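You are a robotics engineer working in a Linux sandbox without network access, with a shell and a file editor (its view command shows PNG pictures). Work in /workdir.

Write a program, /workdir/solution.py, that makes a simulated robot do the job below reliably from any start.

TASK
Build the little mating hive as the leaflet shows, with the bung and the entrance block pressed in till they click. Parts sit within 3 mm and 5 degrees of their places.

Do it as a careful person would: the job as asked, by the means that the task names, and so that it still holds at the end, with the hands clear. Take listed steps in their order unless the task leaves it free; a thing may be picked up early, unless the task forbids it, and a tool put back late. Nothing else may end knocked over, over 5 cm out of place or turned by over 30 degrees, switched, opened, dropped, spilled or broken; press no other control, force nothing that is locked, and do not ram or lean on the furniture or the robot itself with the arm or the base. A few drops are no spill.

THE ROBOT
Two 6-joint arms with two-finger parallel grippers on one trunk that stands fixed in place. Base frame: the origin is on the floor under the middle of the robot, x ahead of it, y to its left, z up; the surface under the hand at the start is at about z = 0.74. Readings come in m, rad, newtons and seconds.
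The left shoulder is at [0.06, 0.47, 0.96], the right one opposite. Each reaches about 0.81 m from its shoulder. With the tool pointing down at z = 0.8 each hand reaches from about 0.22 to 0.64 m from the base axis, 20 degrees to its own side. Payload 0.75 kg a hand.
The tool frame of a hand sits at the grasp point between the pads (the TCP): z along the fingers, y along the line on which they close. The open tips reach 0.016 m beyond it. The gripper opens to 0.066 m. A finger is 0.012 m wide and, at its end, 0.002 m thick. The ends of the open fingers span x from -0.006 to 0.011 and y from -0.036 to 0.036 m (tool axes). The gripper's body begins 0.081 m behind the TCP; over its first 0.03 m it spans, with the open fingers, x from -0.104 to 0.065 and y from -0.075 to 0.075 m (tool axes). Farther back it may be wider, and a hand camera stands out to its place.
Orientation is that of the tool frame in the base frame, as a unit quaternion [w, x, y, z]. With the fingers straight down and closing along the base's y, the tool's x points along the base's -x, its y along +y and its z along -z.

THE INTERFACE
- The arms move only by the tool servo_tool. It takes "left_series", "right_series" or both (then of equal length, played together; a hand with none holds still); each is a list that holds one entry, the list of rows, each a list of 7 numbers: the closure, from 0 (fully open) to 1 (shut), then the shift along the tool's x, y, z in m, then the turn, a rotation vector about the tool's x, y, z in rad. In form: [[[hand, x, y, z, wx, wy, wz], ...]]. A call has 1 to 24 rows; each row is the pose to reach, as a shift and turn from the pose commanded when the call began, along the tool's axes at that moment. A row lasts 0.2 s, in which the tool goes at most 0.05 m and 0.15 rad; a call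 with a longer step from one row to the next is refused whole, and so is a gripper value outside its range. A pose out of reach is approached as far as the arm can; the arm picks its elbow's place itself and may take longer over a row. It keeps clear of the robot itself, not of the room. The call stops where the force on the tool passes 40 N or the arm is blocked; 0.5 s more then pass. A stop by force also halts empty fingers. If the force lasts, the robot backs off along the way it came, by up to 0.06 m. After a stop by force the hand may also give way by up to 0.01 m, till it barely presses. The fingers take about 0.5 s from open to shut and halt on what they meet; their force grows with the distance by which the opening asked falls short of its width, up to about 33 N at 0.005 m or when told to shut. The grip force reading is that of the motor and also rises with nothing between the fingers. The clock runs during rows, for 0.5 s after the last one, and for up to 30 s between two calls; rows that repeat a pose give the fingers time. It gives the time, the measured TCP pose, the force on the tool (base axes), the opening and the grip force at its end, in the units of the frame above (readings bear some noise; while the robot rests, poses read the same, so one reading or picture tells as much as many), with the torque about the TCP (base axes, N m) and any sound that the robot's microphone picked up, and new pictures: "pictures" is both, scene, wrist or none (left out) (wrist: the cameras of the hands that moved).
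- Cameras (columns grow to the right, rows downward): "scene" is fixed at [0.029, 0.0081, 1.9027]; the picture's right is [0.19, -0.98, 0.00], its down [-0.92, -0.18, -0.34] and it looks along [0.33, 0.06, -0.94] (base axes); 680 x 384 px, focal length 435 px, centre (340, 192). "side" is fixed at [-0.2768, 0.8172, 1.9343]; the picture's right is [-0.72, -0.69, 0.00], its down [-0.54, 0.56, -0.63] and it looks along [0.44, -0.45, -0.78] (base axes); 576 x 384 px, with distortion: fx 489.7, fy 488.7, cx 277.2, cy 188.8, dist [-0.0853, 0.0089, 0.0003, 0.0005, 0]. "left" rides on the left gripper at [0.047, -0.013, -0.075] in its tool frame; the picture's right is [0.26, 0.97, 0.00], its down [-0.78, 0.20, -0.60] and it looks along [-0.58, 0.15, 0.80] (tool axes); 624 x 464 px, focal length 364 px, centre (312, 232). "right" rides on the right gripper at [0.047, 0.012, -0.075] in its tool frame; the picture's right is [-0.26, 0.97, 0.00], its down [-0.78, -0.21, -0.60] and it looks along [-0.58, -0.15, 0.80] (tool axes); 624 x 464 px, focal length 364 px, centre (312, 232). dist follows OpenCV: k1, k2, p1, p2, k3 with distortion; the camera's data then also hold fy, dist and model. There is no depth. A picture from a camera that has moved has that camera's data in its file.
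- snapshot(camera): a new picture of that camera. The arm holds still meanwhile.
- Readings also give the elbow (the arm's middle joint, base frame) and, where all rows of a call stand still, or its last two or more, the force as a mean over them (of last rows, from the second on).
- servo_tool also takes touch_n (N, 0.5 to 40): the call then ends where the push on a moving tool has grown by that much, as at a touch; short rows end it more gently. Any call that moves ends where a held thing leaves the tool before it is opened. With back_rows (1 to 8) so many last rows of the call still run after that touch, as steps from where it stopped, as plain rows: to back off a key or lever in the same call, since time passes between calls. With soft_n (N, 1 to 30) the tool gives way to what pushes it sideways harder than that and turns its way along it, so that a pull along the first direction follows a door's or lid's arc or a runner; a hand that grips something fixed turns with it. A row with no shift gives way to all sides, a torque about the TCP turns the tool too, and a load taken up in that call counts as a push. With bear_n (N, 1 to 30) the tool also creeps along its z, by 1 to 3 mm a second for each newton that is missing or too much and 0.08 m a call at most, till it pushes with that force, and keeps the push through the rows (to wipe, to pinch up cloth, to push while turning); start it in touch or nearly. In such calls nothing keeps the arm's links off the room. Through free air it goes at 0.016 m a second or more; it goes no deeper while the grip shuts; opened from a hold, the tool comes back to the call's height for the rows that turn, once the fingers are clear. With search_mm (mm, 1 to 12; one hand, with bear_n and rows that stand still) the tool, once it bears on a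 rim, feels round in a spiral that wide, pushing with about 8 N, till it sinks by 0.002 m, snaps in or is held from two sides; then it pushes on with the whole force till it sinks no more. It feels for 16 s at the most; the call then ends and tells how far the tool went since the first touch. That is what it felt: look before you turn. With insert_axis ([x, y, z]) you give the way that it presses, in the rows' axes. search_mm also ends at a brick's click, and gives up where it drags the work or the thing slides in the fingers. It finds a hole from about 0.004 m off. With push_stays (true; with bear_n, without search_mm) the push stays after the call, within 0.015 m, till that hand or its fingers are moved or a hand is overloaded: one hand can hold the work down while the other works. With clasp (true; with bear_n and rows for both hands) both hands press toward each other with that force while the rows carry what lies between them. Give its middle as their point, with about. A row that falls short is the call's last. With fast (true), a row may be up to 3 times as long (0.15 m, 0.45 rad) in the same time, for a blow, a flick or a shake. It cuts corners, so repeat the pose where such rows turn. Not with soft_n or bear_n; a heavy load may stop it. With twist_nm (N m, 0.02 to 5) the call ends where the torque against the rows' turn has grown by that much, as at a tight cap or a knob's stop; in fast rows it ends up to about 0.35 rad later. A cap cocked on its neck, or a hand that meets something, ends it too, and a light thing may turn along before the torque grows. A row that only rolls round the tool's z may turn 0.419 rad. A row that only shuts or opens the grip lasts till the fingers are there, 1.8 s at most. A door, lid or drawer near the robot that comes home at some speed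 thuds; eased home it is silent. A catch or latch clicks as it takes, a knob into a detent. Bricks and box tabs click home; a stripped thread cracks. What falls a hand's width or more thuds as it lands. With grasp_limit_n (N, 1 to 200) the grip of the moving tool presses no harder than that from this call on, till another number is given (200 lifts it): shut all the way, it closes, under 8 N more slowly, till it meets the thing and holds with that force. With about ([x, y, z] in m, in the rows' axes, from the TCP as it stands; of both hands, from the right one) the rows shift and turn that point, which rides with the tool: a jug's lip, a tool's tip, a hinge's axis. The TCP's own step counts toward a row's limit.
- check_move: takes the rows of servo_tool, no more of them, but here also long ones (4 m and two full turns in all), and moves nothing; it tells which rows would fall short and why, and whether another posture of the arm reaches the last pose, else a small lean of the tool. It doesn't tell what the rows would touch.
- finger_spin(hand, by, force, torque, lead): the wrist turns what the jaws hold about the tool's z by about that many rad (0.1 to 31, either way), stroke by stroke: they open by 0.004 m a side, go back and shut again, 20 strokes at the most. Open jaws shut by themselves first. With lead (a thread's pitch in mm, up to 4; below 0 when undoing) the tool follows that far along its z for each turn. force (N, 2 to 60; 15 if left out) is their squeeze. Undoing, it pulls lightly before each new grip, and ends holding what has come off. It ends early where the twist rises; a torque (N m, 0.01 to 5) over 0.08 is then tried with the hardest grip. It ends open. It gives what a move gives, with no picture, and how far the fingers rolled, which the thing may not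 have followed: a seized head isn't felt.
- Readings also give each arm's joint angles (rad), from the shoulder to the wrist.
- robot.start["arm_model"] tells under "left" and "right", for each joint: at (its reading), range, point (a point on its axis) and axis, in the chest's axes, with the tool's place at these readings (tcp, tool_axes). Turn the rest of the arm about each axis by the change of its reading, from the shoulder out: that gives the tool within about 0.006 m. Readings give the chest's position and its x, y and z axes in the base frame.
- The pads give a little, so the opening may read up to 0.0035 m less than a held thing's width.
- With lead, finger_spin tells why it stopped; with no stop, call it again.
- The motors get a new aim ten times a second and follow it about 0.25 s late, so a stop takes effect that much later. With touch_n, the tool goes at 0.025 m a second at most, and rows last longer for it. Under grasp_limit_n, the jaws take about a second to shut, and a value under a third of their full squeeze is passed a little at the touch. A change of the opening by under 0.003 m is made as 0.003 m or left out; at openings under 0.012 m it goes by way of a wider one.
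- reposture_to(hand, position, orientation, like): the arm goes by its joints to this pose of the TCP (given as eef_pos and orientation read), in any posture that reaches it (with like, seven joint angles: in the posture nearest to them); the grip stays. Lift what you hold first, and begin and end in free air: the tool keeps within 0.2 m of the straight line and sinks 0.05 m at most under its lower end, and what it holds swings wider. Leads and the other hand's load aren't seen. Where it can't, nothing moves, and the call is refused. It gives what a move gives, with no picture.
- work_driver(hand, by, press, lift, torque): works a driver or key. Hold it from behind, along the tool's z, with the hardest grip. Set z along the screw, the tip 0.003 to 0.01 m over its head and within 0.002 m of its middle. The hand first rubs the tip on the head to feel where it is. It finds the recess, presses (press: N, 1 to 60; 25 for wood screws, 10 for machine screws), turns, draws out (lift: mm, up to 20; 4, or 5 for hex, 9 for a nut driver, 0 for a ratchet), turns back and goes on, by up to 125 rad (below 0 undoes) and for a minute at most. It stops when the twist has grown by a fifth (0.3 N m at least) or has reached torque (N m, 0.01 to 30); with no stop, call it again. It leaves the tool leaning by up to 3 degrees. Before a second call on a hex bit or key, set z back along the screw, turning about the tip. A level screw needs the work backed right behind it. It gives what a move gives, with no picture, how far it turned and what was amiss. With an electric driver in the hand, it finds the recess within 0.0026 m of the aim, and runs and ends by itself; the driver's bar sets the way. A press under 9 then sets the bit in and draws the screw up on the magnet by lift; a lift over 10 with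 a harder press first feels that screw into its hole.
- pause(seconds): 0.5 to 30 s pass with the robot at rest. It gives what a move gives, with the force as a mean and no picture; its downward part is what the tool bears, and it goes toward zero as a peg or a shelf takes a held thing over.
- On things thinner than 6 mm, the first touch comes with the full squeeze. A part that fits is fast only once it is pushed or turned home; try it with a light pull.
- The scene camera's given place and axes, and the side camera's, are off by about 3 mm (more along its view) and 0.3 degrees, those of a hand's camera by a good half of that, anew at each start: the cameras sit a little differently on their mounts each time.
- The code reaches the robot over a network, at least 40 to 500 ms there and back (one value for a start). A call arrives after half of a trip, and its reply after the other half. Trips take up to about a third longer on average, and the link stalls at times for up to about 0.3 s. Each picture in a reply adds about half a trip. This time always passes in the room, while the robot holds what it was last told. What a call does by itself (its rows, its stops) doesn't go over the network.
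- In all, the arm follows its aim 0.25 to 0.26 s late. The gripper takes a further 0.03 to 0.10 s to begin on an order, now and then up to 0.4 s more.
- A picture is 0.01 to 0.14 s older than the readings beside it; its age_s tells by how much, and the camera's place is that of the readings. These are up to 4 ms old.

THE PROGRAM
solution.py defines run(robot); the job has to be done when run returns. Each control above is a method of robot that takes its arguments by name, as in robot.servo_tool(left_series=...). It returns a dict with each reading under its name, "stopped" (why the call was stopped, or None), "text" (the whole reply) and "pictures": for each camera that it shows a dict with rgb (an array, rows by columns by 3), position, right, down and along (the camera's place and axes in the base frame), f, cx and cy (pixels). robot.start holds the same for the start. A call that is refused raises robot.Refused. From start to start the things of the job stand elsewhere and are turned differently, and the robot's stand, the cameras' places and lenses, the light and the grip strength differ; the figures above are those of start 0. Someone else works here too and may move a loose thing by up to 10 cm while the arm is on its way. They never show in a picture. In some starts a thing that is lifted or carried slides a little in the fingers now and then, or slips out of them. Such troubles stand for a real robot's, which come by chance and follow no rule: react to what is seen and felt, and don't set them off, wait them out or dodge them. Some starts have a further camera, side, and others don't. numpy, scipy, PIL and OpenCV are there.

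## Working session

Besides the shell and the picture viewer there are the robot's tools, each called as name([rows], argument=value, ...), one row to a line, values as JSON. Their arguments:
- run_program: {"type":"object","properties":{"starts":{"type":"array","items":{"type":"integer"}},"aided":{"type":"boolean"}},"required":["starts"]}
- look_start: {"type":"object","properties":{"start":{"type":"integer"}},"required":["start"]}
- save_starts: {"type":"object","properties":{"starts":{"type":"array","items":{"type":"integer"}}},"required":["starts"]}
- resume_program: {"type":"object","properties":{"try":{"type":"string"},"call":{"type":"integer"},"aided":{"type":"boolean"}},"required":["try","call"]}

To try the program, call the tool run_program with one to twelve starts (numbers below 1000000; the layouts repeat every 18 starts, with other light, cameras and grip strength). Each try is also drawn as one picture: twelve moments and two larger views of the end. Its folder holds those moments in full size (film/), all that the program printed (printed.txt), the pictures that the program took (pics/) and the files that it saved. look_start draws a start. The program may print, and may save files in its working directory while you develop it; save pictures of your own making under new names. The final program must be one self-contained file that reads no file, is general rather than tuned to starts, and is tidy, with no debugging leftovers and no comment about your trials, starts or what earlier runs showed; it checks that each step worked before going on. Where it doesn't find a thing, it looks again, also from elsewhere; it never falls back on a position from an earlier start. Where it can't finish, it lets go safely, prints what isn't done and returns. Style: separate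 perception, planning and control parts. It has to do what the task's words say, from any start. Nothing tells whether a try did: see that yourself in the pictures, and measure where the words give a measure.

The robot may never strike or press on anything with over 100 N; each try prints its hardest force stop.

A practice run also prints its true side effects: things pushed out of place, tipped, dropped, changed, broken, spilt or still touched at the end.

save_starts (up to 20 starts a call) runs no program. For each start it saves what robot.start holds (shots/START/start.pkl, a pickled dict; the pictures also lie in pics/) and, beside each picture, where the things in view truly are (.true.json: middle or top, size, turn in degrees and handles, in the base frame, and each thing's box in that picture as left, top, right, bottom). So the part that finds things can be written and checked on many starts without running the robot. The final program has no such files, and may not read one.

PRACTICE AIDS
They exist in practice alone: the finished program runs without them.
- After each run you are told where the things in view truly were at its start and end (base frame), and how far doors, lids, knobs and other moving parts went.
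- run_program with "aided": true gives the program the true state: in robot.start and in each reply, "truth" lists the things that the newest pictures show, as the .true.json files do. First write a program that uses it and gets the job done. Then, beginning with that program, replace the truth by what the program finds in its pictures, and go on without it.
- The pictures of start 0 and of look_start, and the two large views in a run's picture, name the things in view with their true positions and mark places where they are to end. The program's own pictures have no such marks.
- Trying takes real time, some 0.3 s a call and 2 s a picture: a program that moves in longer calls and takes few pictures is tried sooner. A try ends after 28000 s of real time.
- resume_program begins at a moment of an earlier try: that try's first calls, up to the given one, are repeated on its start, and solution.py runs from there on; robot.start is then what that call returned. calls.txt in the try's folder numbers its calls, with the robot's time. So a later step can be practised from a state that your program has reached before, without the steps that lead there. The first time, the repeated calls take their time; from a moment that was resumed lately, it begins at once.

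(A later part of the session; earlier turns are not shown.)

```bash
cd /workdir/dev; cat src/60_lookout.py; sed -n 215,420p src/45_plans.py
```

```text
# ============================================================ the job

# How far a pose may be off: along x, y, z in metres and about them in radians.
LYING = np.array([0.005, 0.005, 0.0002, 0.001, 0.001, 0.04])
NUDGED = np.array([0.0006, 0.0006, 0, 0, 0, 0.004])
SLOTTED = np.array([0.001, 0.001, 0.0002, 0.008, 0.008, 0.005])
JOLTED = np.array([0.0005, 0.0003, 0, 0.025, 0, 0])
GRIPPED = np.array([0.0012, 0.0004, 0.0015, 0.015, 0.025, 0.015])
SEATED = np.array([0.0007, 0.0007, 0.0004, 0.006, 0.006, 0.008])
ASKEW = np.array([0.003, 0.003, 0.003, 0.05, 0.05, 0.04])
TUMBLED = np.array([0.008, 0.008, 0.008, 0.14, 0.14, 0.14])


class Lookout:
    """Finds things: over the whole table with the scene camera, and closely with the hands' cameras."""

    ORDER = ('roof', 'rack', 'holder', 'floor', 'crown', 'feeder', 'block', 'bung')
    LIKELY, SURE = 0.3, 0.47

    def __init__(self, rig):
        self.rig, self.world = rig, rig.world

    def free_arms(self):
        return [arm for arm in self.rig.arms.values() if not self.world.riders(arm.hand)]

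    def nearest_arm(self, point):
        return min(self.free_arms(), key=lambda arm: np.linalg.norm(arm.kin.shoulder - point))

    def park(self):
        for arm in self.rig.arms.values():
            arm.withdraw(PARKED)

    def survey(self, camera='scene'):
        picture = self.rig.picture(camera)
        return Survey(picture, self.world.camera(picture))

    def detect(self, survey, thing, around=None, within=0.14, ruled_out=()):
        """Searches a picture for a thing that stands on the table, clear of the others and of some poses."""
        others = GapMap([(self.world.pose(other), other.shape.bounds[None])
                         for other in self.world.lying() if other is not thing]
                        + [(at, thing.shape.bounds[None]) for at in ruled_out])

        def allowed(points):
            near = around is None or np.linalg.norm(points[..., :2] - around[:2, 3], axis=-1) < within
            free = others.gap(np.eye(4), points[..., None, :]) > 0.008
            return near & free & (points[..., 1] < self.world.left_edge)

        return survey.find(Template(self.world, thing), allowed)

    def first_survey(self):
        world, unsure = self.world, []
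        world.keep_out = [np.array([(0.2, 1), (-1, 1), (0, 0.9)])]
        self.park()
        survey = self.survey()
        for thing in world.known():
            world.forget(thing)
        for name in self.ORDER:
            thing = world[name]
            for part, (stand, slot) in SLOTS.items():
                if stand == name:
                    world.put(world[part], thing, slot, SLOTTED)
            world.put(thing, None, np.eye(4), LYING)
            score, thing.local = self.detect(survey, thing)
            unsure += [thing] * bool(score < self.SURE or name == 'holder')
        x, y = world.pose(world['floor'])[:2, 3]
        world.keep_out = [np.array([(x + 0.175, 1.2), (y - 0.22, y + 0.22), (0, 1.1)])]
        self.calibrate(0)
        for thing in unsure:
            if not self.sight(thing):
                self.hunt(thing)
        points = np.concatenate([apply(world.pose(thing), thing.shape.skin) for thing in world.lying()])
        world.front_edge, world.left_edge = survey.table_edges(points[:, 0].min(), points[:, 1].max())

    def calibrate(self, share):
        """Has each free hand look at the floor from two places, to learn how far its arm is out of true."""
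        floor = self.world['floor']
        for arm in reversed(self.free_arms()):
            self.world.mistrust(arm.hand, share)
            tried = []
            if not all(self.sight(floor, arm, tried) for _ in range(2)):
                self.world.mistrust(arm.hand, 0.7)
                self.hunt(floor)
                raise Trouble(f'the {arm.hand.name} camera does not find the floor where it should be')

    def in_sight(self, thing, eye):
        """Whether the arms leave most of a thing open to view."""
        points = apply(self.world.pose(thing), thing.shape.skin)
        hidden = np.zeros(len(points), bool)
        for hand in self.world.hands.values():
            room = arm_boxes(hand, self.world.joints(hand), hand.opening)
            room += [(inverse(self.world.pose(held)), held.shape.bulk) for held in self.world.riders(hand)]
            for back, boxes in room:
                start = apply(back, [eye])[0]
                hidden |= crosses_boxes(start, apply(back, points) - start, boxes + [-0.01, 0.01])
        return hidden.mean() < 0.15

    def glance(self):
        """Follows up the things that the scene camera shows to have been moved."""
        world, survey = self.world, self.survey()
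        for thing in world.lying():
            if self.in_sight(thing, survey.camera[:3, 3]) and not world.is_toppled(thing):
                here = world.pose(thing)
                score, at = self.detect(survey, thing, here)
                swing = abs(np.sin(yaw_of(at) - yaw_of(here))) * thing.shape.bounds[0, 1] * (thing.kind != 'bung')
                away = np.linalg.norm((at - here)[:2, 3])
                if score > self.SURE and away + swing > 0.025:
                    if away < 0.025 or score > self.detect(survey, thing, here, 0.02)[0] + 0.12:
                        at = max(self.either_way(thing, at), key=lambda guess: guess[:3, 0] @ here[:3, 0])
                        world.put(thing, None, at, LYING)

    def group(self, thing):
        """A thing first, then all that stands together with it."""
        base = self.world.base(thing)
        return [thing] + [other for other in [base] + self.world.riders(base) if other is not thing]

    def confirm(self, thing, pictures):
        """Whether the pictures show a thing that stands about where it is thought to."""
        world, group, base = self.world, self.group(thing), self.world.base(thing)
        if world.fit(group, pictures):
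            return True
        if base is not thing:
            leans = np.array([0, -0.09, 0.09] if base.kind == 'rack' else [0])
            return self.confirm(base, pictures) and bool(
                world.fit(group, pictures)
                or world.search(group, pictures, base, world.relative(thing, base) @ turn(0, leans), ASKEW)
                or self.follow_riders(base, pictures) and world.fit(group, pictures))
        if (world.search(group, pictures, None, self.either_way(thing, world.pose(thing)), 1.5 * LYING)
                or self.follow_riders(thing, pictures)):
            return True
        score, at = self.detect(Survey(pictures[0], world.camera(pictures[0])), thing, world.pose(thing))
        return score > self.LIKELY and bool(world.search(group, pictures, None, self.either_way(thing, at), LYING))

    def follow_riders(self, stand, pictures):
        """Finds a stand by its own edges, then the parts that have been pushed along in it."""
        world = self.world
        if stand.kind not in ('rack', 'holder') or not world.fit([stand], pictures):
            return False
        pushed = [part for part in world.riders(stand) if not world.fit([part], pictures)]
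        while pushed:
            part = pushed.pop()
            taken = GapMap([(world.pose(other), other.shape.bulk) for other in world.riders(stand)
                            if other is not part and other not in pushed])
            guesses = shift(x=np.linspace(-0.06, 0.06, 15)) @ world.relative(part, stand)
            free = taken.gap(world.pose(stand) @ guesses, footprint(part.shape.bulk)) > -0.005
            world.search([part], pictures, stand, guesses[free], ASKEW * [1, 0.5, 0.2, 0.3, 0.5, 1.5])
        return bool(world.fit(self.group(stand), pictures))

    @staticmethod
    def either_way(thing, at):
        """A pose, and the same turned round if the thing then looks much the same from afar."""
        turns = [0, np.pi] if thing.kind in ('block', 'crown', 'holder') else [0]
        return at @ thing.shape.middle @ turn(2, np.array(turns)) @ inverse(thing.shape.middle)

    def view(self, arm, points, distance, height=1.0, room=None, avoid=(), face=None):
        """Takes a hand to where its camera sees some points."""
        opening = arm.hand.opening
        if not self.world.riders(arm.hand):
            arm.prepare(opening := FULL_OPENING)
        room = room or Room(self.world, arm.hand, opening=opening)
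        arm.travel(plan_view(arm.hand, room, points, distance, height, arm.q, avoid, opening, face))

    def view_thing(self, arm, thing, avoid=()):
        points = apply(self.world.pose(thing), thing.shape.corners)
        points = points.mean(0) + 0.7 * (points - points.mean(0))
        self.view(arm, points, 0.2 + 0.3 * np.ptp(thing.shape.bounds[0]), avoid=avoid)

    def clear_for(self, arm):
        """Gets the other arm out of the way of one that is to work on the table."""
        other = self.rig.arms[self.world.other(arm.hand).name]
        if other.pose[1, 3] * other.kin.sign > -0.2:
            other.travel(READY)

    def sight(self, thing, arm=None, tried=None):
        """Looks at a thing with a hand's camera, from several places if need be. Tells whether it is there."""
        world, tried = self.world, [] if tried is None else tried
        if arm is None:
            arm = self.nearest_arm(world.pose(thing)[:3, 3])
        self.clear_for(arm)
        for _ in range(3):
            self.view_thing(arm, thing, tried)
            tried.append(arm.q)
            pictures = [self.rig.picture(arm.hand.name)]
            if self.confirm(thing, pictures):
                guesses = self.either_way(thing, world.pose(thing))
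                if thing.parent is None and len(guesses) > 1:
                    world.search(self.group(thing), pictures, None, guesses, 0.3 * LYING)
                return True
        return False

    def locate(self, thing, arm=None):
        """Makes sure of a thing's place; if it has gone from there, searches for it."""
        if not self.sight(thing, arm):
            base = self.world.base(thing)
            if base is thing or not self.sight(base, arm):
                self.hunt(base)
            else:
                self.world.forget(thing)
            raise Trouble(f'the {thing.name} was not where it had been')

    def hunt(self, thing):
        """Searches the whole table for a thing: with the scene camera, then with the hands' cameras."""
        world, last, ruled_out = self.world, self.world.pose(thing), []
        self.park()
        spots = sorted(([0.42, y, TABLE] for y in (-0.3, -0.05, 0.2, 0.48)), key=lambda p: abs(p[1] - last[1, 3]))
        for spot in [None] + spots:
            camera = 'scene'
            if spot:
                camera = 'left' if spot[1] > 0 else 'right'
                self.clear_for(self.rig.arms[camera])
                self.view(self.rig.arms[camera], np.array([spot]), 0.36, 1.3)
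            survey = self.survey(camera)
            for around in [last] + [None] * (1 if spot else 3):
                score, at = self.detect(survey, thing, around, ruled_out=ruled_out)
                if score > self.LIKELY:
                    world.put(thing, None, at, LYING)
                    if self.sight(thing):
                        return
                    ruled_out.append(at)
        world.put(thing, None, last, LYING)
        raise Trouble(f'the {thing.name} cannot be found')

    def find_fallen(self, thing):
        """Looks for a part that has got away: in the stand or hive that it was over, around there, then anywhere."""
        world, last = self.world, thing.last_seen
        try:
            if not (self.find_seated(thing, last) or self.find_tumbled(thing, last)):
                world.put(thing, None, upright(thing, last), LYING)
                self.hunt(thing)
        except Trouble:
            world.forget(thing)
            thing.last_seen = last
            raise

    def find_seated(self, thing, last):
        world = self.world
        for name, seat in [('floor', PLACES[thing.name])] + [SLOTS[name] for name in SLOTS if name == thing.name]:
            over = inverse(world.pose(world[name])) @ last
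            if np.linalg.norm((over - seat)[:2, 3]) < 0.04:
                world.forget(thing)
                world.doubt(world[name], 0.5 * LYING)
                if self.sight(world[name]):
                    world.put(thing, world[name], shift(*over[:2, 3], seat[2, 3]) @ turn(2, yaw_of(over)), ASKEW)
                    if self.sight(thing):
                        return True
        return False

    def find_tumbled(self, thing, last):
        """Searches the place under a part's last pose for it, however it may lie."""
        world, middle, tried = self.world, thing.shape.middle, []
        spot = np.r_[(last @ middle)[:2, 3], TABLE + 0.02]
        arm = self.nearest_arm(spot)
        self.clear_for(arm)
        for _ in range(5):
            world.forget(thing)
            self.view(arm, spot + 0.07 * np.c_[CORNERS + [(0, 0)], np.zeros(5)], 0.3, 1.3, avoid=tried)
            tried.append(arm.q)
            pictures = [self.rig.picture(arm.hand.name)]
            guesses = tumbled_guesses(world, thing, Survey(pictures[0], world.camera(pictures[0])), last)
            spot = (guesses[0] @ middle)[:3, 3]
            if world.search([thing], pictures, None, guesses, TUMBLED, middle, lambda: fall_odds(world, thing, last)):
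                views = [arm.q]
                if all(self.sight(thing, arm, views) for _ in range(2)):
                    if not world.is_toppled(thing):
                        world.put(thing, None, upright(thing, world.pose(thing)), 0.5 * LYING)
                    return True
        return False


    def __init__(self, world):
        self.world = world
        self.poses = on_table(*np.meshgrid(self.XS, self.YS, self.YAWS, indexing='ij'))
        away = np.linalg.norm(self.poses[..., :2, 3] - world.hands['left'].kin.shoulder[:2], axis=-1)
        near = (away > 0.39) & (away < 0.55)
        self.work = np.full(near.shape, np.inf)
        self.work[near] = np.concatenate([self.work_cost(some) for some in np.array_split(self.poses[near], 24)])

    def movable(self):
        return [self.world[name] for name in self.MOVABLE if self.world[name] in self.world.lying()]

    def work_cost(self, floors):
        world = self.world
        names = ('back wall', 'left wall', 'right wall', 'front wall', 'block', 'feeder')
        cost = sum(fitting_costs(world.hands['left'].kin, world[name], floors).min(-1) for name in names)
        bracing = effort(world.hands['right'].kin, floors[..., None, :, :] @ BRACES) + BRACE_COSTS
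        return np.minimum(cost + bracing.min(-1), 50)

    def crowding(self, floors):
        """What passing through a pose costs, and what staying there does."""
        world = self.world
        base, porch = footprint(self.BASE, 0.03), footprint(self.PORCH, 0.036)
        fixed = [(world.pose(thing), thing.shape.bulk) for thing in world.lying()
                 if thing.name not in ('floor', *self.MOVABLE)]
        fixed = GapMap(fixed + [(np.eye(4), np.array([ROBOT_BOXES[0]] + world.keep_out))])
        gap = fixed.gap(floors, base)
        outside = np.maximum(world.front_edge + 0.005 - apply(floors, base)[..., 0].min(-1), 0)
        passing = 0.15 * (np.maximum(0.027 - gap, 0) / 0.015) ** 3 + (outside / 0.04) ** 2
        gap = np.minimum(gap, fixed.gap(floors, porch) + 0.005)
        staying = 0.3 * (np.maximum(0.032 - gap, 0) / 0.015) ** 3 + (outside / 0.025) ** 2
        for thing in self.movable():
            in_way = GapMap([(world.pose(thing), thing.shape.bulk)]).gap(floors, base) < 0.018
            passing = passing + self.MOVABLE[thing.name] / 6 * in_way
            staying = staying + self.MOVABLE[thing.name] * in_way
        return passing, staying

    def plan(self):
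        """The poses from here to the station, and how much going there gains over staying."""
        here = self.world.pose(self.world['floor'])
        passing, staying = self.crowding(self.poses)
        value = self.work + staying
        moves = [m for m in itertools.product((-1, 0, 1), repeat=3) if any(m)]
        choice = np.full(value.shape, -1)
        for _ in range(30):
            ahead = np.pad(np.pad(value + passing, [(1, 1), (1, 1), (0, 0)], constant_values=np.inf),
                           [(0, 0), (0, 0), (1, 1)], 'wrap')
            for number, move in enumerate(moves):
                cost = np.roll(ahead, np.negative(move), (0, 1, 2))[1:-1, 1:-1, 1:-1]
                cost = cost + 0.03 * np.linalg.norm(np.multiply(move, [1, 1, 2]))
                choice[cost < value] = number
                value = np.minimum(value, cost)
        cell = np.array([np.abs(self.XS - here[0, 3]).argmin(), np.abs(self.YS - here[1, 3]).argmin(),
                         np.abs(wrap(self.YAWS - yaw_of(here))).argmin()])
        way = []
        while choice[tuple(cell)] >= 0:
            cell = (cell + moves[choice[tuple(cell)]]) % value.shape
            way.append(self.poses[tuple(cell)])
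        way = np.array(way or [self.poses[tuple(cell)]])
        return way, float(self.work_cost(here) + self.crowding(here)[1] - value[tuple(cell)])

    @classmethod
    def swept(cls, way, thing):
        """The ground that a thing has to leave to the floor, and to the hand that fits the block."""
        tall = thing.shape.bounds[2, 1] > 0.05
        return GapMap([(at, cls.BASE) for at in way] + [(way[-1], cls.PORCH)] * int(tall))


def plan_stroke(world, way):
    """The grip on a post that draws the floor farthest along its way, and the poses it goes through."""
    floor, hand, grips = world['floor'], world.hands['left'], GRIPS['floor']
    here = world.pose(floor)
    turned = np.abs(np.cumsum(wrap(np.diff(yaw_of(np.r_[here[None], way])))))
    poses = np.r_[here[None], way[:max(np.searchsorted(np.maximum.accumulate(turned), 1.15), 1)]]
    tools = poses @ grips.tools[:, None]
    cost = np.maximum.accumulate(effort(hand.kin, tools, 0.04), axis=1)[:, 1:]
    pull = (poses[1:, :2, 3] - here[:2, 3]) @ (tools[:, 0, :2, 3] - here[:2, 3]).T
    cost = cost + grips.costs[:, None] - 0.5 * np.arange(len(poses) - 1) - 30 * pull.T
    room = hand_room(world, hand, floor)
    for k, last in cheapest(cost):
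        if room.tool_clearance(tools[k, :last + 2]).min() > 0.012:
            return grips.tools[k], poses[1:last + 2]
    raise Trouble('no post of the floor can be reached')


def free_places(world, thing, alike=1):
    """The poses on the table where there is room for a part, and what setting it there costs."""
    x, y, yaw = np.meshgrid(np.arange(0.22, 0.62, 0.02), np.arange(-0.3, 0.72, 0.02),
                            np.radians(np.arange(0, 360 / alike, 30)))
    poses = on_table(x, y, yaw).reshape(-1, 4, 4) @ shift(z=-thing.shape.bounds[2, 0])
    points = footprint(thing.shape.bulk, 0.04)
    gap = GapMap([(world.pose(other), other.shape.bulk)
                  for other in world.lying() if other is not thing]).gap(poses, points)
    cost = 0.4 * tightness(gap, 0.018, 0.05) + np.linalg.norm(poses[:, :2, 3] - world.pose(thing)[:2, 3], axis=1)
    xs, ys, _ = apply(poses, points).T
    keep = np.isfinite(cost) & (xs.min(0) > world.front_edge + 0.015) & (ys.max(0) < world.left_edge - 0.02)
    return poses[keep], cost[keep]


def plan_setting_down(world, thing):
    """The nearest free place on the table for a part that is in a hand."""
    hand, (poses, cost) = thing.parent, free_places(world, thing)
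    tools, room = poses @ world.relative(hand, thing), Room(world, hand)
    for k, in cheapest(cost + effort(hand.kin, tools, 0.035), 300):
        if room.tool_clearance(shift(z=0.02) @ tools[k]) > 0.012:
            return poses[k]
    raise Trouble(f'no free place for the {thing.name}')


def plan_parking(world, thing, way):
    """Plans to set a part down off the floor's way, where the left hand can take it as it needs to.

    If the left hand can't reach the part now, the right sets it where it can.
    Returns the hand, the grip's number, the tool's pose in the part's frame, and the part's new pose.
    """
    grips, left = GRIPS[thing.kind], world.hands['left']
    hand, (picking, tools) = left, picking_costs(world, left, thing)
    if picking.min() > 3:
        other = picking_costs(world, world.other(left), thing)
        if other[0].min() < picking.min():
            hand, (picking, tools) = world.other(left), other
    poses, cost = free_places(world, thing, ALIKE.get(thing.kind, 1))
    unfit = np.inf if hand is left else 4
    gap = Floorplan.swept(way, thing).gap(poses, footprint(thing.shape.bulk, 0.04))
    cost += np.minimum(0.5 * tightness(gap, 0.025, 0.05), unfit)
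    poses, cost = poses[np.isfinite(cost)], cost[np.isfinite(cost)]
    fitting = fitting_costs(left.kin, thing, way[-1])
    later = effort(left.kin, poses[:, None] @ grips.tools, 0.03)
    downs = effort(hand.kin, poses[:, None] @ grips.tools, 0.03) + grips.costs + picking
    spare = unfit + 3 * later.min(1)
    later += fitting - fitting.min()
    now, then = hand_room(world, hand, thing), hand_room(world, left, thing, way[-1])
    order = np.argsort(cost + downs.min(1) + np.minimum(later.min(1), spare))
    for some in np.array_split(order, len(order) // 150 + 1):
        down, up = downs[some].argmin(1), later[some].argmin(1)
        raised = shift(z=0.015) @ poses[some]
        total = later[some, up] + tightness(then.tool_clearance(raised @ grips.tools[up]), 0.01, 0.016)
        total = np.minimum(np.where(total < 2, total, np.inf), spare[some]) + cost[some] + downs[some, down]
        total += tightness(now.tool_clearance(raised @ grips.tools[down]), 0.01, 0.016)
        for k, in cheapest(total, 1):
            return hand, down[k], tools[down[k]], poses[some[k]]
    raise Trouble(f'no free place for the {thing.name}')


def is_in_way(world, thing, way, margin):
    return Floorplan.swept(way, thing).gap(world.pose(thing), footprint(thing.shape.bulk)) < margin


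def is_awkward(world, thing, station):
    """Whether a part is where the left hand can't well take it as its place asks."""
    left = world.hands['left']
    fitting = fitting_costs(left.kin, thing, station)
    picking = picking_costs(world, left, thing, station if thing.parent is None else None)[0]
    return not (picking + fitting).min() < fitting.min() + 3


def plan_retreat(room, tool):
    """The way out for a hand: back along its fingers, or more upward if something is behind it."""
    def merit(share):
        gaps = room.tool_clearance(shift(*np.outer(way(share), [0.2, 0.4, 0.7, 1])) @ tool)
        return np.minimum(gaps[gaps > -1], 0.015).min(initial=0.015) - 0.004 * share

    def way(share):
        return 0.05 * (share * np.array([0, 0, 1]) - (1 - share) * tool[:3, 2])

    return way(max((0, 0.5, 1), key=merit))


def plan_rise(world, hand, height):
    """How much of some height a hand can rise before it closes in on the other arm."""
    rises = np.append(np.arange(0, height, 0.005), height)
    gaps = Room(world, hand, world.known()).tool_clearance(shift(z=rises) @ world.pose(hand))
    closing = (gaps[1:] < 0.015) & (np.diff(gaps) < -0.0005)
    return rises[np.argmax(np.r_[closing, True])]


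def plan_view(hand, room, points, distance, height, beside, avoid, opening, face=None):
    """A posture from which a hand's camera has some points in view, past its own fingers.

    distance and height (the angle over the table) are those wished for; `beside` is a
    posture to keep near, `avoid` are postures that have been tried, and `face` is the
    normal of a board that should not be seen edge on.
    """
    far, rise, around, roll, nod = (a.ravel() for a in np.meshgrid(
        distance * np.array([1, 1.25, 1.55]), np.radians([28, 38, 50, 62, 76]),
        np.radians(np.arange(0, 360, 15)), np.radians(np.arange(0, 360, 30)), [-0.12, -0.3]))
    cameras = (shift(*points.mean(0)) @ turn(2, around) @ turn(1, np.pi / 2 - rise) @ shift(z=far)
               @ turn(0, np.pi) @ turn(2, roll) @ turn(0, nod))
    tools = cameras @ inverse(hand.camera)
    q = hand.kin.inverse(tools)
    seen = hand.sees(apply(inverse(tools), points).reshape(-1, 3), opening).reshape(len(q), -1)
    cost = (strain(q) + 2 * (far / distance - 1) + 2 * (rise - height) ** 2 + 0.1 * q[:, 3] ** 2 - nod
            + 3 * (1 - seen.mean(1)) + 1.5 * np.linalg.norm((q - beside) * JOINT_REACH, axis=1))
    if face is not None:
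        cost += 6 * np.maximum(0.55 - np.abs((cameras[:, :3, 3] - points.mean(0)) @ face) / far, 0)
    for tried in avoid:
        cost += 3 * (np.linalg.norm(cameras[:, :3, 3] - (hand.kin.forward(tried) @ hand.camera)[:3, 3],
                                    axis=1) < 0.1)
    order = [k for k, in cheapest(np.nan_to_num(cost, nan=np.inf, posinf=np.inf), 1500)]
    for some in np.array_split(order, 75):
        clear = some[room.clearance(q[some]) > 0.032] if len(some) else []
        if len(clear):
            return q[clear[0]]
    raise Trouble(f'the {hand.name} camera finds no place to look from')
```

```bash
cd /workdir/dev; sed -n 1,452p src/30_perception.py
```

```text
# ============================================================ perception

class Thing:
    """A part or stand. It rests on the table (parent None), on a thing, or in a hand."""

    def __init__(self, name, kind, states):
        self.name, self.kind, self.shape, self.states = name, kind, SHAPES[kind], states
        self.parent = self.local = self.last_seen = self.grip_width = None
        self.clicked, self.watched_from = False, []


class Hand:
    """An arm as the cameras know it.

    Its true joint angles are the readings plus a lasting offset and a part
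    that drifts with the posture; its camera sits slightly off its mount.
    """

    def __init__(self, name, offset, drift, mount):
        self.name, self.kin = name, Kinematics(name)
        self.offset, self.drift, self.mount = offset, drift, mount
        self.q = self.q_seen = self.force = self.camera = None
        self.opening, self.lens = FULL_OPENING, None

    def hides(self, eye, rays, opening):
        """Which rays from a point in the tool frame pass through the gripper."""
        boxes = HAND_BOXES[((eye < HAND_BOXES[..., 0]) | (eye > HAND_BOXES[..., 1])).any(1)]
        hidden = crosses_boxes(eye, rays, boxes + [-0.002, 0.002])
        for mirror in ([1, 1, 1], [1, -1, 1]):
            start = eye * mirror - [0, opening / 2, 0]
            hidden |= crosses_hull(start, rays * mirror, FINGER_WEDGE) | crosses_boxes(start, rays * mirror, FINGER_ROOT)
        return hidden

    def sees(self, points, opening):
        """Which points, given in the tool frame, the hand's own camera has in its picture."""
        pixels, seen = self.lens.project(self.camera, points)
        inside = ((pixels > 20) & (pixels < self.lens.size - 20)).all(-1) & (seen[..., 2] > 0)
        return inside & ~self.hides(self.camera[:3, 3], points - self.camera[:3, 3], opening)


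class Lens:
    def __init__(self, data):
        self.focal, self.centre = data['f'], np.array([data['cx'], data['cy']]) - 0.5
        self.size = np.array(data['rgb'].shape[1::-1])

    def project(self, camera, points):
        """The pixels of some points, and the points in the camera's frame."""
        seen = apply(inverse(camera), points)
        return seen[..., :2] / np.maximum(seen[..., 2:], 1e-3) * self.focal + self.centre, seen


class Picture(Lens):
    def __init__(self, data, hand=None):
        super().__init__(data)
        self.hand, self.rgb = hand, data['rgb']
        axes = Rotation.from_matrix(np.array([data['right'], data['down'], data['along']]).T)
        self.given = pose(axes.as_matrix(), data['position'])
        image = cv2.GaussianBlur(self.rgb.astype('f4'), (0, 0), 0.6)
        self.image = 2 * image - image.mean(2, keepdims=True)

    def gaps(self):
        """For each of twelve headings, every pixel's distance to the nearest edge that faces that way."""
        image = cv2.GaussianBlur(self.image, (0, 0), 0.9)
        gx, gy = (cv2.Sobel(image, -1, *order, scale=1 / 4) for order in ((1, 0), (0, 1)))
        doubled = ((gx + 1j * gy) ** 2).sum(-1)
        slope, heading = np.abs(doubled) ** 0.5, np.angle(doubled) / 2
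        along = [np.int16(8 * slope * f(heading)) for f in (np.cos, np.sin)]
        edges = cv2.Canny(*along, 8 * 7, 8 * 14, L2gradient=True) > 0
        return np.array([cv2.distanceTransform((~edges | (np.cos(2 * heading - k * np.pi / 6) < 0.85)).astype('u1'),
                                               cv2.DIST_L2, 3) for k in range(12)])

    def edge_gap(self, pixels, headings):
        cells = np.clip(pixels + 0.5, 0, self.size - 1).astype(int)
        return self.gaps[headings, cells[..., 1], cells[..., 0]]

    def edge_peaks(self, pixels, halves, normals, reach):
        """The distances and strengths of the strongest edges across each piece of outline."""
        steps = np.arange(-reach - 1.5, reach + 1.6, 0.5)
        grid = (pixels[:, None, None] + np.linspace(-1, 1, 5)[:, None, None] * halves[:, None, None]
                + steps[:, None] * normals[:, None, None]).reshape(-1, len(steps), 2).astype('f4')
        strips = cv2.remap(self.image, grid, None, cv2.INTER_CUBIC, borderMode=cv2.BORDER_REPLICATE)
        strips = strips.reshape(len(pixels), 5, len(steps), 3)
        slopes = strips[:, :, 2:] - strips[:, :, :-2]
        slope = np.linalg.norm(slopes.mean(1), axis=2)
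        level = slope / (np.linalg.norm(slopes, axis=3).mean(1) + 1e-3)
        before, here, after = slope[:, :-2], slope[:, 1:-1], slope[:, 2:]
        strength = (here > before) * (here >= after) * here ** 2 / (here ** 2 + 25) * level[:, 1:-1] ** 4
        where = steps[2:-2] + 0.25 * (before - after) / np.minimum(before - 2 * here + after, -1e-6)
        best = np.argsort(-strength * (1 - 0.5 * np.abs(steps[2:-2]) / reach), axis=1)[:, :2 + reach // 4]
        return np.take_along_axis(where, best, 1), np.take_along_axis(strength, best, 1)


def ray_spans(starts, rays, boxes):
    """For each ray and box: how far along the ray it enters, and how far it leaves."""
    t = (boxes - starts[..., None, :, None]) / np.where(np.abs(rays) < 1e-9, 1e-9, rays)[..., None, :, None]
    return np.minimum(t[..., 0], t[..., 1]).max(-1), np.maximum(t[..., 0], t[..., 1]).min(-1)


def crosses_boxes(eye, rays, boxes):
    """For each ray from the eye: does it pass through one of the boxes before its end?"""
    enter, leave = ray_spans(eye, rays, boxes)
    return ((enter < leave) & (enter < 1) & (leave > 0)).any(1)


def crosses_hull(eye, rays, planes):
    along = rays @ planes[:, :3].T
    t = (planes[:, 3] - planes[:, :3] @ eye) / np.where(np.abs(along) < 1e-9, 1e-9, along)
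    enter, leave = np.where(along < 0, t, -np.inf).max(1), np.where(along < 0, np.inf, t).min(1)
    return (enter < leave) & (enter < 1) & (leave > 0)


def crosses_rounds(eye, rays, rounds):
    hit = np.zeros(len(rays), bool)
    a, b = (rays[:, :2] ** 2).sum(1), rays[:, :2] @ eye[:2]
    for radius, *heights in rounds:
        root = np.sqrt(np.maximum(b * b - a * (eye[:2] @ eye[:2] - radius ** 2), 0))
        t = np.sort((heights - eye[2]) / (rays[:, 2:] + 1e-9))
        enter = np.maximum((-b - root) / a, t[:, 0])
        hit |= (enter < np.minimum((root - b) / a, t[:, 1])) & (enter < 1)
    return hit


class Trace:
    """Pieces of outline in some pictures: where they lie, how they run, and how the doubts move them.

    Distances across a piece count in grains: a pixel, or the width of a bevel if that shows larger.
    """

    BEVEL = 0.0008

    def __init__(self, pictures, pixels, halves, flow, scale, weight, number, shot):
        self.pictures, self.pixels, self.halves, self.flow = pictures, pixels, halves, flow
        self.weight, self.number, self.shot = weight, number, shot
        self.grain = np.maximum(self.BEVEL * scale, 1)
        self.normals = halves[:, ::-1] * [-1, 1] * (self.grain / np.linalg.norm(halves, axis=1))[:, None]
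        self.slopes = (self.normals[:, None] @ flow)[:, 0] / self.grain[:, None] ** 2

    def basis(self):
        """The directions of doubt that the pictures can tell about."""
        gains, basis = np.linalg.eigh(self.slopes.T @ (self.slopes * self.weight[:, None]))
        return basis[:, gains > min(0.02, gains[-1] / 2)][:, -24:]

    def edges(self, reach):
        """For each piece: its motion across itself, and the distances and strengths of the edges near it."""
        found = [self.pictures[k].edge_peaks(self.pixels[self.shot == k], self.halves[self.shot == k],
                                             self.normals[self.shot == k], reach) for k in np.unique(self.shot)]
        return (self.slopes, *map(np.concatenate, zip(*found)))

    def rough_guesses(self, random, count=3):
        """Searches far and wide for ways to bring the outlines near edges that run like them."""
        basis, total = self.basis(), np.cumsum(self.weight)
        some = np.searchsorted(total, (np.arange(160) + 0.5) / 160 * total[-1])
        flow, shot = (self.flow[some] @ basis).astype('f4'), self.shot[some]
        heading = np.round(np.arctan2(*self.normals[some].T[::-1]) / np.pi * 12).astype(int) % 12

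        def scores(guesses, blur):
            places = np.tensordot(guesses.astype('f4'), flow, (-1, -1)) + self.pixels[some].astype('f4')
            gaps = np.concatenate([self.pictures[k].edge_gap(places[..., shot == k, :], heading[shot == k])
                                   for k in np.unique(shot)], -1)
            return 2 * min(total[-1], 160) * np.exp(-0.5 * (gaps / blur) ** 2).mean(-1) - 0.5 * (guesses ** 2).sum(-1)

        guesses = random.normal(size=(6000, basis.shape[1]))
        guesses = guesses[np.argsort(-scores(guesses, 5))[:60]]
        for blur, scatter in ((4, 0.3), (3, 0.15), (2.5, 0.07)):
            brood = np.r_[guesses[None], guesses + scatter * random.normal(size=(60, *guesses.shape))]
            score = scores(brood, blur)
            guesses = brood[score.argmax(0), np.arange(len(guesses))][np.argsort(-score.max(0))[:35]]
        chosen = []
        for guess in guesses:
            if all(np.percentile(np.abs(flow @ (guess - other)), 75) > 4 for other in chosen):
                chosen.append(guess)
        return np.array(chosen[:count]) @ basis.T


class Match:
    """A step, in units of a spread of states, and how well it lays each piece of a trace on an edge."""

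    def __init__(self, trace, spread, step, information, hits):
        self.trace, self.spread, self.step, self.information, self.hits = trace, spread, step, information, hits
        self.score = max((2 * hits - 1) @ trace.weight - 0.1 * step @ step, 1e-3)

    def share(self, pieces, doubt=0.3):
        weight = self.trace.weight * pieces
        return self.hits @ weight / (weight.sum() + doubt + 1e-9)

    def is_plausible(self):
        return self.step @ self.step < 25 + 3 * len(self.step)


class World:
    """One Kalman filter over the poses of all things and the errors of both arms."""

    TOOL_ERROR = np.array([0.005, 0.006, 0.003, 0.055, 0.055, 0.07])
    DRIFT = np.array([0.002, 0.003, 0.004, 0.004, 0.005, 0.004])
    MOUNT = np.array([0.0015, 0.0015, 0.002, 0.003, 0.003, 0.003])

    def __init__(self):
        blocks = (slice(k, k + 6) for k in itertools.count(0, 6))
        self.things = {name: Thing(name, KINDS.get(name, name), next(blocks))
                       for name in ('floor', 'rack', 'holder', *KINDS)}
        self.hands = {name: Hand(name, *itertools.islice(blocks, 3)) for name in HANDS}
        self.x = np.zeros(next(blocks).start)
        self.P = np.zeros((len(self.x), len(self.x)))
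        self.random = np.random.default_rng(0)
        self.keep_out, self.front_edge, self.left_edge = [], 0.2, 0.68
        for hand in self.hands.values():
            self.P[hand.drift, hand.drift] = np.diag(self.DRIFT ** 2)
            self.P[hand.mount, hand.mount] = np.diag(self.MOUNT ** 2)
            self.mistrust(hand, 1)

    def __getitem__(self, name):
        return self.things[name]

    def other(self, hand):
        return self.hands[HANDS[1 - HANDS.index(hand.name)]]

    def known(self):
        return [thing for thing in self.things.values() if thing.local is not None]

    def lying(self):
        return [thing for thing in self.known() if thing.parent is None]

    def riders(self, body):
        """Everything that rests on a thing or is held in a hand."""
        near = [thing for thing in self.known() if thing.parent is body]
        return near + [rider for thing in near for rider in self.riders(thing)]

    @staticmethod
    def base(thing):
        """The thing that carries a thing, or the thing itself."""
        return thing.parent if isinstance(thing.parent, Thing) else thing

    def correction(self, hand, x=None):
        x = self.x if x is None else x
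        return x[hand.offset] + x[hand.drift]

    def joints(self, hand, x=None):
        return hand.q + self.correction(hand, x)

    def pose(self, body, x=None):
        x = self.x if x is None else x
        if body is None:
            return np.eye(4)
        if isinstance(body, Hand):
            return body.kin.forward(self.joints(body, x))
        return self.pose(body.parent, x) @ body.local @ from_vector(x[body.states])

    def relative(self, body, frame):
        return inverse(self.pose(frame)) @ self.pose(body)

    def is_toppled(self, thing):
        """Whether a thing lies or leans, or has come to rest on another that is not meant to carry it."""
        at = self.pose(thing)
        return at[2, 2] < 0.97 or thing.parent is None and at[2, 3] + thing.shape.bounds[2, 0] > TABLE + 0.004

    def camera(self, picture, x=None):
        x, hand = self.x if x is None else x, picture.hand
        if hand is None:
            return picture.given
        return self.pose(hand, x) @ hand.camera @ from_vector(x[hand.mount])

    def put(self, thing, parent, local, spread, about=np.eye(4)):
        """Starts afresh on a thing's pose; the spread is meant in its frame `about`."""
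        thing.parent, thing.local = parent, local
        self.x[thing.states] = self.P[thing.states] = self.P[:, thing.states] = 0
        self.doubt(thing, spread, about)

    def forget(self, thing):
        if thing.local is not None and self.base(thing).local is not None:
            thing.last_seen = self.pose(thing)
        thing.parent = thing.local = None

    def doubt(self, thing, spread, about=np.eye(4)):
        root = adjoint(about) * spread
        self.P[thing.states, thing.states] += root @ root.T

    def mistrust(self, hand, share):
        """Allows for joint offsets of the kind that turn the tool more than they shift it."""
        working = hand.kin.inverse(shift(0.4, -0.17 * hand.kin.sign, 0.85) @ DOWN)
        root = np.c_[np.linalg.inv(hand.kin.jacobian(working)) * self.TOOL_ERROR, 0.006 * np.eye(6)]
        self.P[hand.offset, hand.offset] += share ** 2 * root @ root.T

    def age(self, hand):
        """Lets the drifting part of an arm's error change with the way it has gone."""
        if hand.q_seen is not None:
            keep = np.exp(-np.linalg.norm(hand.q - hand.q_seen) / 2)
            self.x[hand.drift] *= keep
            self.P[hand.drift] *= keep
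            self.P[:, hand.drift] *= keep
            self.P[hand.drift, hand.drift] += np.diag((1 - keep ** 2) * self.DRIFT ** 2 + 0.0004 ** 2)
        hand.q_seen = hand.q

    def _motion(self, body, x):
        """How each state moves a body: a 6 x N matrix of small motions in the base frame."""
        if isinstance(body, Thing):
            motion = self._motion(body.parent, x)
            motion[:, body.states] = adjoint(self.pose(body, x))
            return motion
        motion = np.zeros((6, len(x)))
        if body is not None:
            jacobian = body.kin.jacobian(self.joints(body, x), np.zeros(3))
            motion[:, body.offset] = motion[:, body.drift] = jacobian
        return motion

    def hidden(self, eye, points, x):
        hidden = crosses_boxes(eye, points - eye, ROBOT_BOXES[:1])
        for body in self.known() + list(self.hands.values()):
            back = inverse(self.pose(body, x))
            start = apply(back, [eye])[0]
            rays = apply(back, points) - start
            if isinstance(body, Hand):
                hidden |= body.hides(start, rays, body.opening)
                continue
            near = ~hidden & crosses_boxes(start, rays, body.shape.bounds[None] + [-0.002, 0.002])
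            if near.any():
                hidden[near] = (crosses_boxes(start, rays[near], body.shape.solids + [8e-5, -8e-5])
                                | crosses_rounds(start, rays[near], body.shape.rounds))
        return hidden

    def outline(self, thing, picture, x):
        """The visible pieces of a thing's edges: middles, half lengths, and weights."""
        camera = self.camera(picture, x)
        ends = apply(self.pose(thing, x), thing.shape.pieces)
        pixels, seen = picture.project(camera, ends)
        length = np.linalg.norm(pixels[:, 1] - pixels[:, 0], axis=1) * (seen[..., 2].min(1) > 0.02)
        counts = np.clip(np.round(length / 14), length > 2.5, 6).astype(int)
        piece = np.repeat(np.arange(len(ends)), counts)
        share = (np.arange(len(piece)) - (np.cumsum(counts) - counts)[piece] + 0.5) / counts[piece]
        along = ends[piece, 1] - ends[piece, 0]
        middles, halves = ends[piece, 0] + along * share[:, None], along * 0.35 / counts[piece, None]
        pixels = picture.project(camera, middles)[0]
        keep = ((pixels > 4) & (pixels < picture.size - 5)).all(1)
        if keep.any():
            tips = np.concatenate([(middles + halves)[keep], (middles - halves)[keep]])
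            keep[keep] = ~self.hidden(camera[:3, 3], tips, x).reshape(2, -1).any(0)
        owners, sharpness = thing.shape.owners[piece[keep]], thing.shape.sharpness[piece[keep]]
        return middles[keep], halves[keep], sharpness / (1 + np.bincount(owners)[owners] / 6)

    def _trace(self, things, pictures, x, root):
        """The outlines in the pictures at the state x, and how the columns of root move them."""
        rows = []
        for shot, picture in enumerate(pictures):
            camera = self.camera(picture, x)
            own = self._motion(picture.hand, x)
            if picture.hand:
                own[:, picture.hand.mount] = adjoint(camera)
            for number, thing in enumerate(things):
                middles, halves, weights = self.outline(thing, picture, x)
                pixels, seen = picture.project(camera, middles)
                pull = np.eye(3)[:2] - seen[:, :2, None] / seen[:, 2:, None] * [0, 0, 1]
                pull = pull * picture.focal / seen[:, 2:, None] @ camera[:3, :3].T
                flow = np.concatenate([pull, np.cross(middles[:, None], pull)], 2)
                rows.append((pixels, picture.project(camera, middles + halves)[0] - pixels,
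                             flow @ ((self._motion(thing, x) - own) @ root), picture.focal / seen[:, 2],
                             weights, np.full(len(middles), number), np.full(len(middles), shot)))
        return Trace(pictures, *map(np.concatenate, zip(*rows)))

    def _refine(self, things, pictures, root, z, reach, scatter):
        """Draws a guess, in units of root, on to the edges near the outlines."""
        for stage in range(5):
            trace = self._trace(things, pictures, self.x + root @ z, root)
            if len(trace.weight) < 10:
                return None
            slopes, where, strength = trace.edges(reach)
            basis = trace.basis()
            guesses = (z @ basis)[None]
            if stage < 2 and reach > 4:
                guesses = np.r_[guesses, guesses + scatter * self.random.normal(size=(4 * reach, basis.shape[1]))]
            step, information, hits = settle(slopes @ basis, where + (slopes @ z)[:, None], strength,
                                              trace.weight, guesses, min(reach / 4, 4))
            moved = np.percentile(np.abs(slopes @ (basis @ step - z)), 90)
            z, reach = basis @ step, 8 if moved > 4 else 4
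            if moved < 0.5:
                break
        return Match(trace, root @ basis, step, information, hits)

    def fit(self, things, pictures, needed=0.66, unanimous=False):
        """Fits the things' edges to the pictures and returns how much speaks for the fit, or 0.

        Guesses drawn from the filter's doubt are improved side by side; the filter
        takes up the best one if it is plausible and matches well. A picture that
        disagrees with the others is left out, unless they have to be unanimous.
        """
        values, vectors = np.linalg.eigh(self.P)
        root = vectors[:, values > 1e-13] * np.sqrt(values[values > 1e-13])
        trace = self._trace(things, pictures, self.x, root)
        if len(trace.weight) < 10:
            return 0.0
        doubt = np.percentile(np.linalg.norm(trace.flow, axis=(1, 2)) / trace.grain, 75)
        starts = [(np.zeros(root.shape[1]), int(min(2 * doubt + 4, 30)), 1)]
        if doubt > 5:
            starts += [(z, 10, 3 / doubt) for z in trace.rough_guesses(self.random)]
        matches = [match for start in starts if (match := self._refine(things, pictures, root, *start))]
        if not matches:
            return 0.0
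        best = max(matches, key=lambda match: match.score)
        agreeing = [p for k, p in enumerate(pictures) if best.share(best.trace.shot == k, 0) >= 0.5]
        if 0 < len(agreeing) < len(np.unique(best.trace.shot)):
            return 0.0 if unanimous else self.fit(things, agreeing, needed)
        if not self._convinces(things, best, needed):
            return 0.0
        self.x = self.x + best.spread @ best.step
        self.P = self.P - best.spread @ (np.eye(len(best.step)) - np.linalg.inv(best.information)) @ best.spread.T
        return best.score

    def _convinces(self, things, match, needed):
        """Whether a fit lays enough of all the edges, and of the first thing's, on edges in the pictures."""
        def share(members):
            return match.share(np.array([thing in members for thing in things])[match.trace.number])

        shares = share(things), max(share(things[:1]), share(things[:1] + self.riders(things[0])))
        return min(shares) > needed - 0.07 and max(shares) > needed and match.is_plausible()

    def search(self, things, pictures, parent, guesses, spread, about=np.eye(4), merit=lambda: 1, **options):
        """Tries the first of the things at several poses and keeps the best fit, if there is one.

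        merit tells how likely the world is, apart from the pictures, as a fit has left it.
        """
        thing = things[0]
        start = best = 0.0, self.x, self.P, thing.parent, thing.local
        for local in guesses:
            self.x, self.P = start[1].copy(), start[2].copy()
            self.put(thing, parent, local, spread, about)
            match = self.fit(things, pictures, **options) * merit()
            if match > best[0]:
                best = match, self.x, self.P, parent, local
        match, self.x, self.P, thing.parent, thing.local = best
        return match


def settle(slopes, where, strength, weight, guesses, blur, noise=0.35):
    """Draws each guess toward the edges near it, ever more narrowly, and keeps the best.

    The guesses are in units of their prior spread. Returns the best one, its
    information matrix, and how well it lays each piece of outline on an edge.
    """
    unit = np.eye(slopes.shape[1])
    outer = (slopes[:, :, None] * slopes[:, None]).reshape(len(slopes), -1)
    for width in np.r_[np.geomspace(max(blur, 1), 0.5, 7), 0.5, 0.5]:
        near = strength * np.exp(-0.5 * ((where - (guesses @ slopes.T)[..., None]) / width) ** 2)
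        total = near.sum(2)
        share = weight / (total + 0.15) / max(noise, 0.7 * width) ** 2
        score = np.log1p(total / 0.15) @ weight - 0.5 * (guesses ** 2).sum(1)
        information = ((total * share) @ outer).reshape(-1, *unit.shape) + unit
        pull = ((near * where).sum(2) * share) @ slopes
        order = np.argsort(-score)[:max(1, int(0.7 * len(score)))]
        guesses = np.linalg.solve(information[order], pull[order, :, None])[..., 0]
    best = order[0]
    return guesses[0], information[best], np.minimum(2 * total[best], 1)
```

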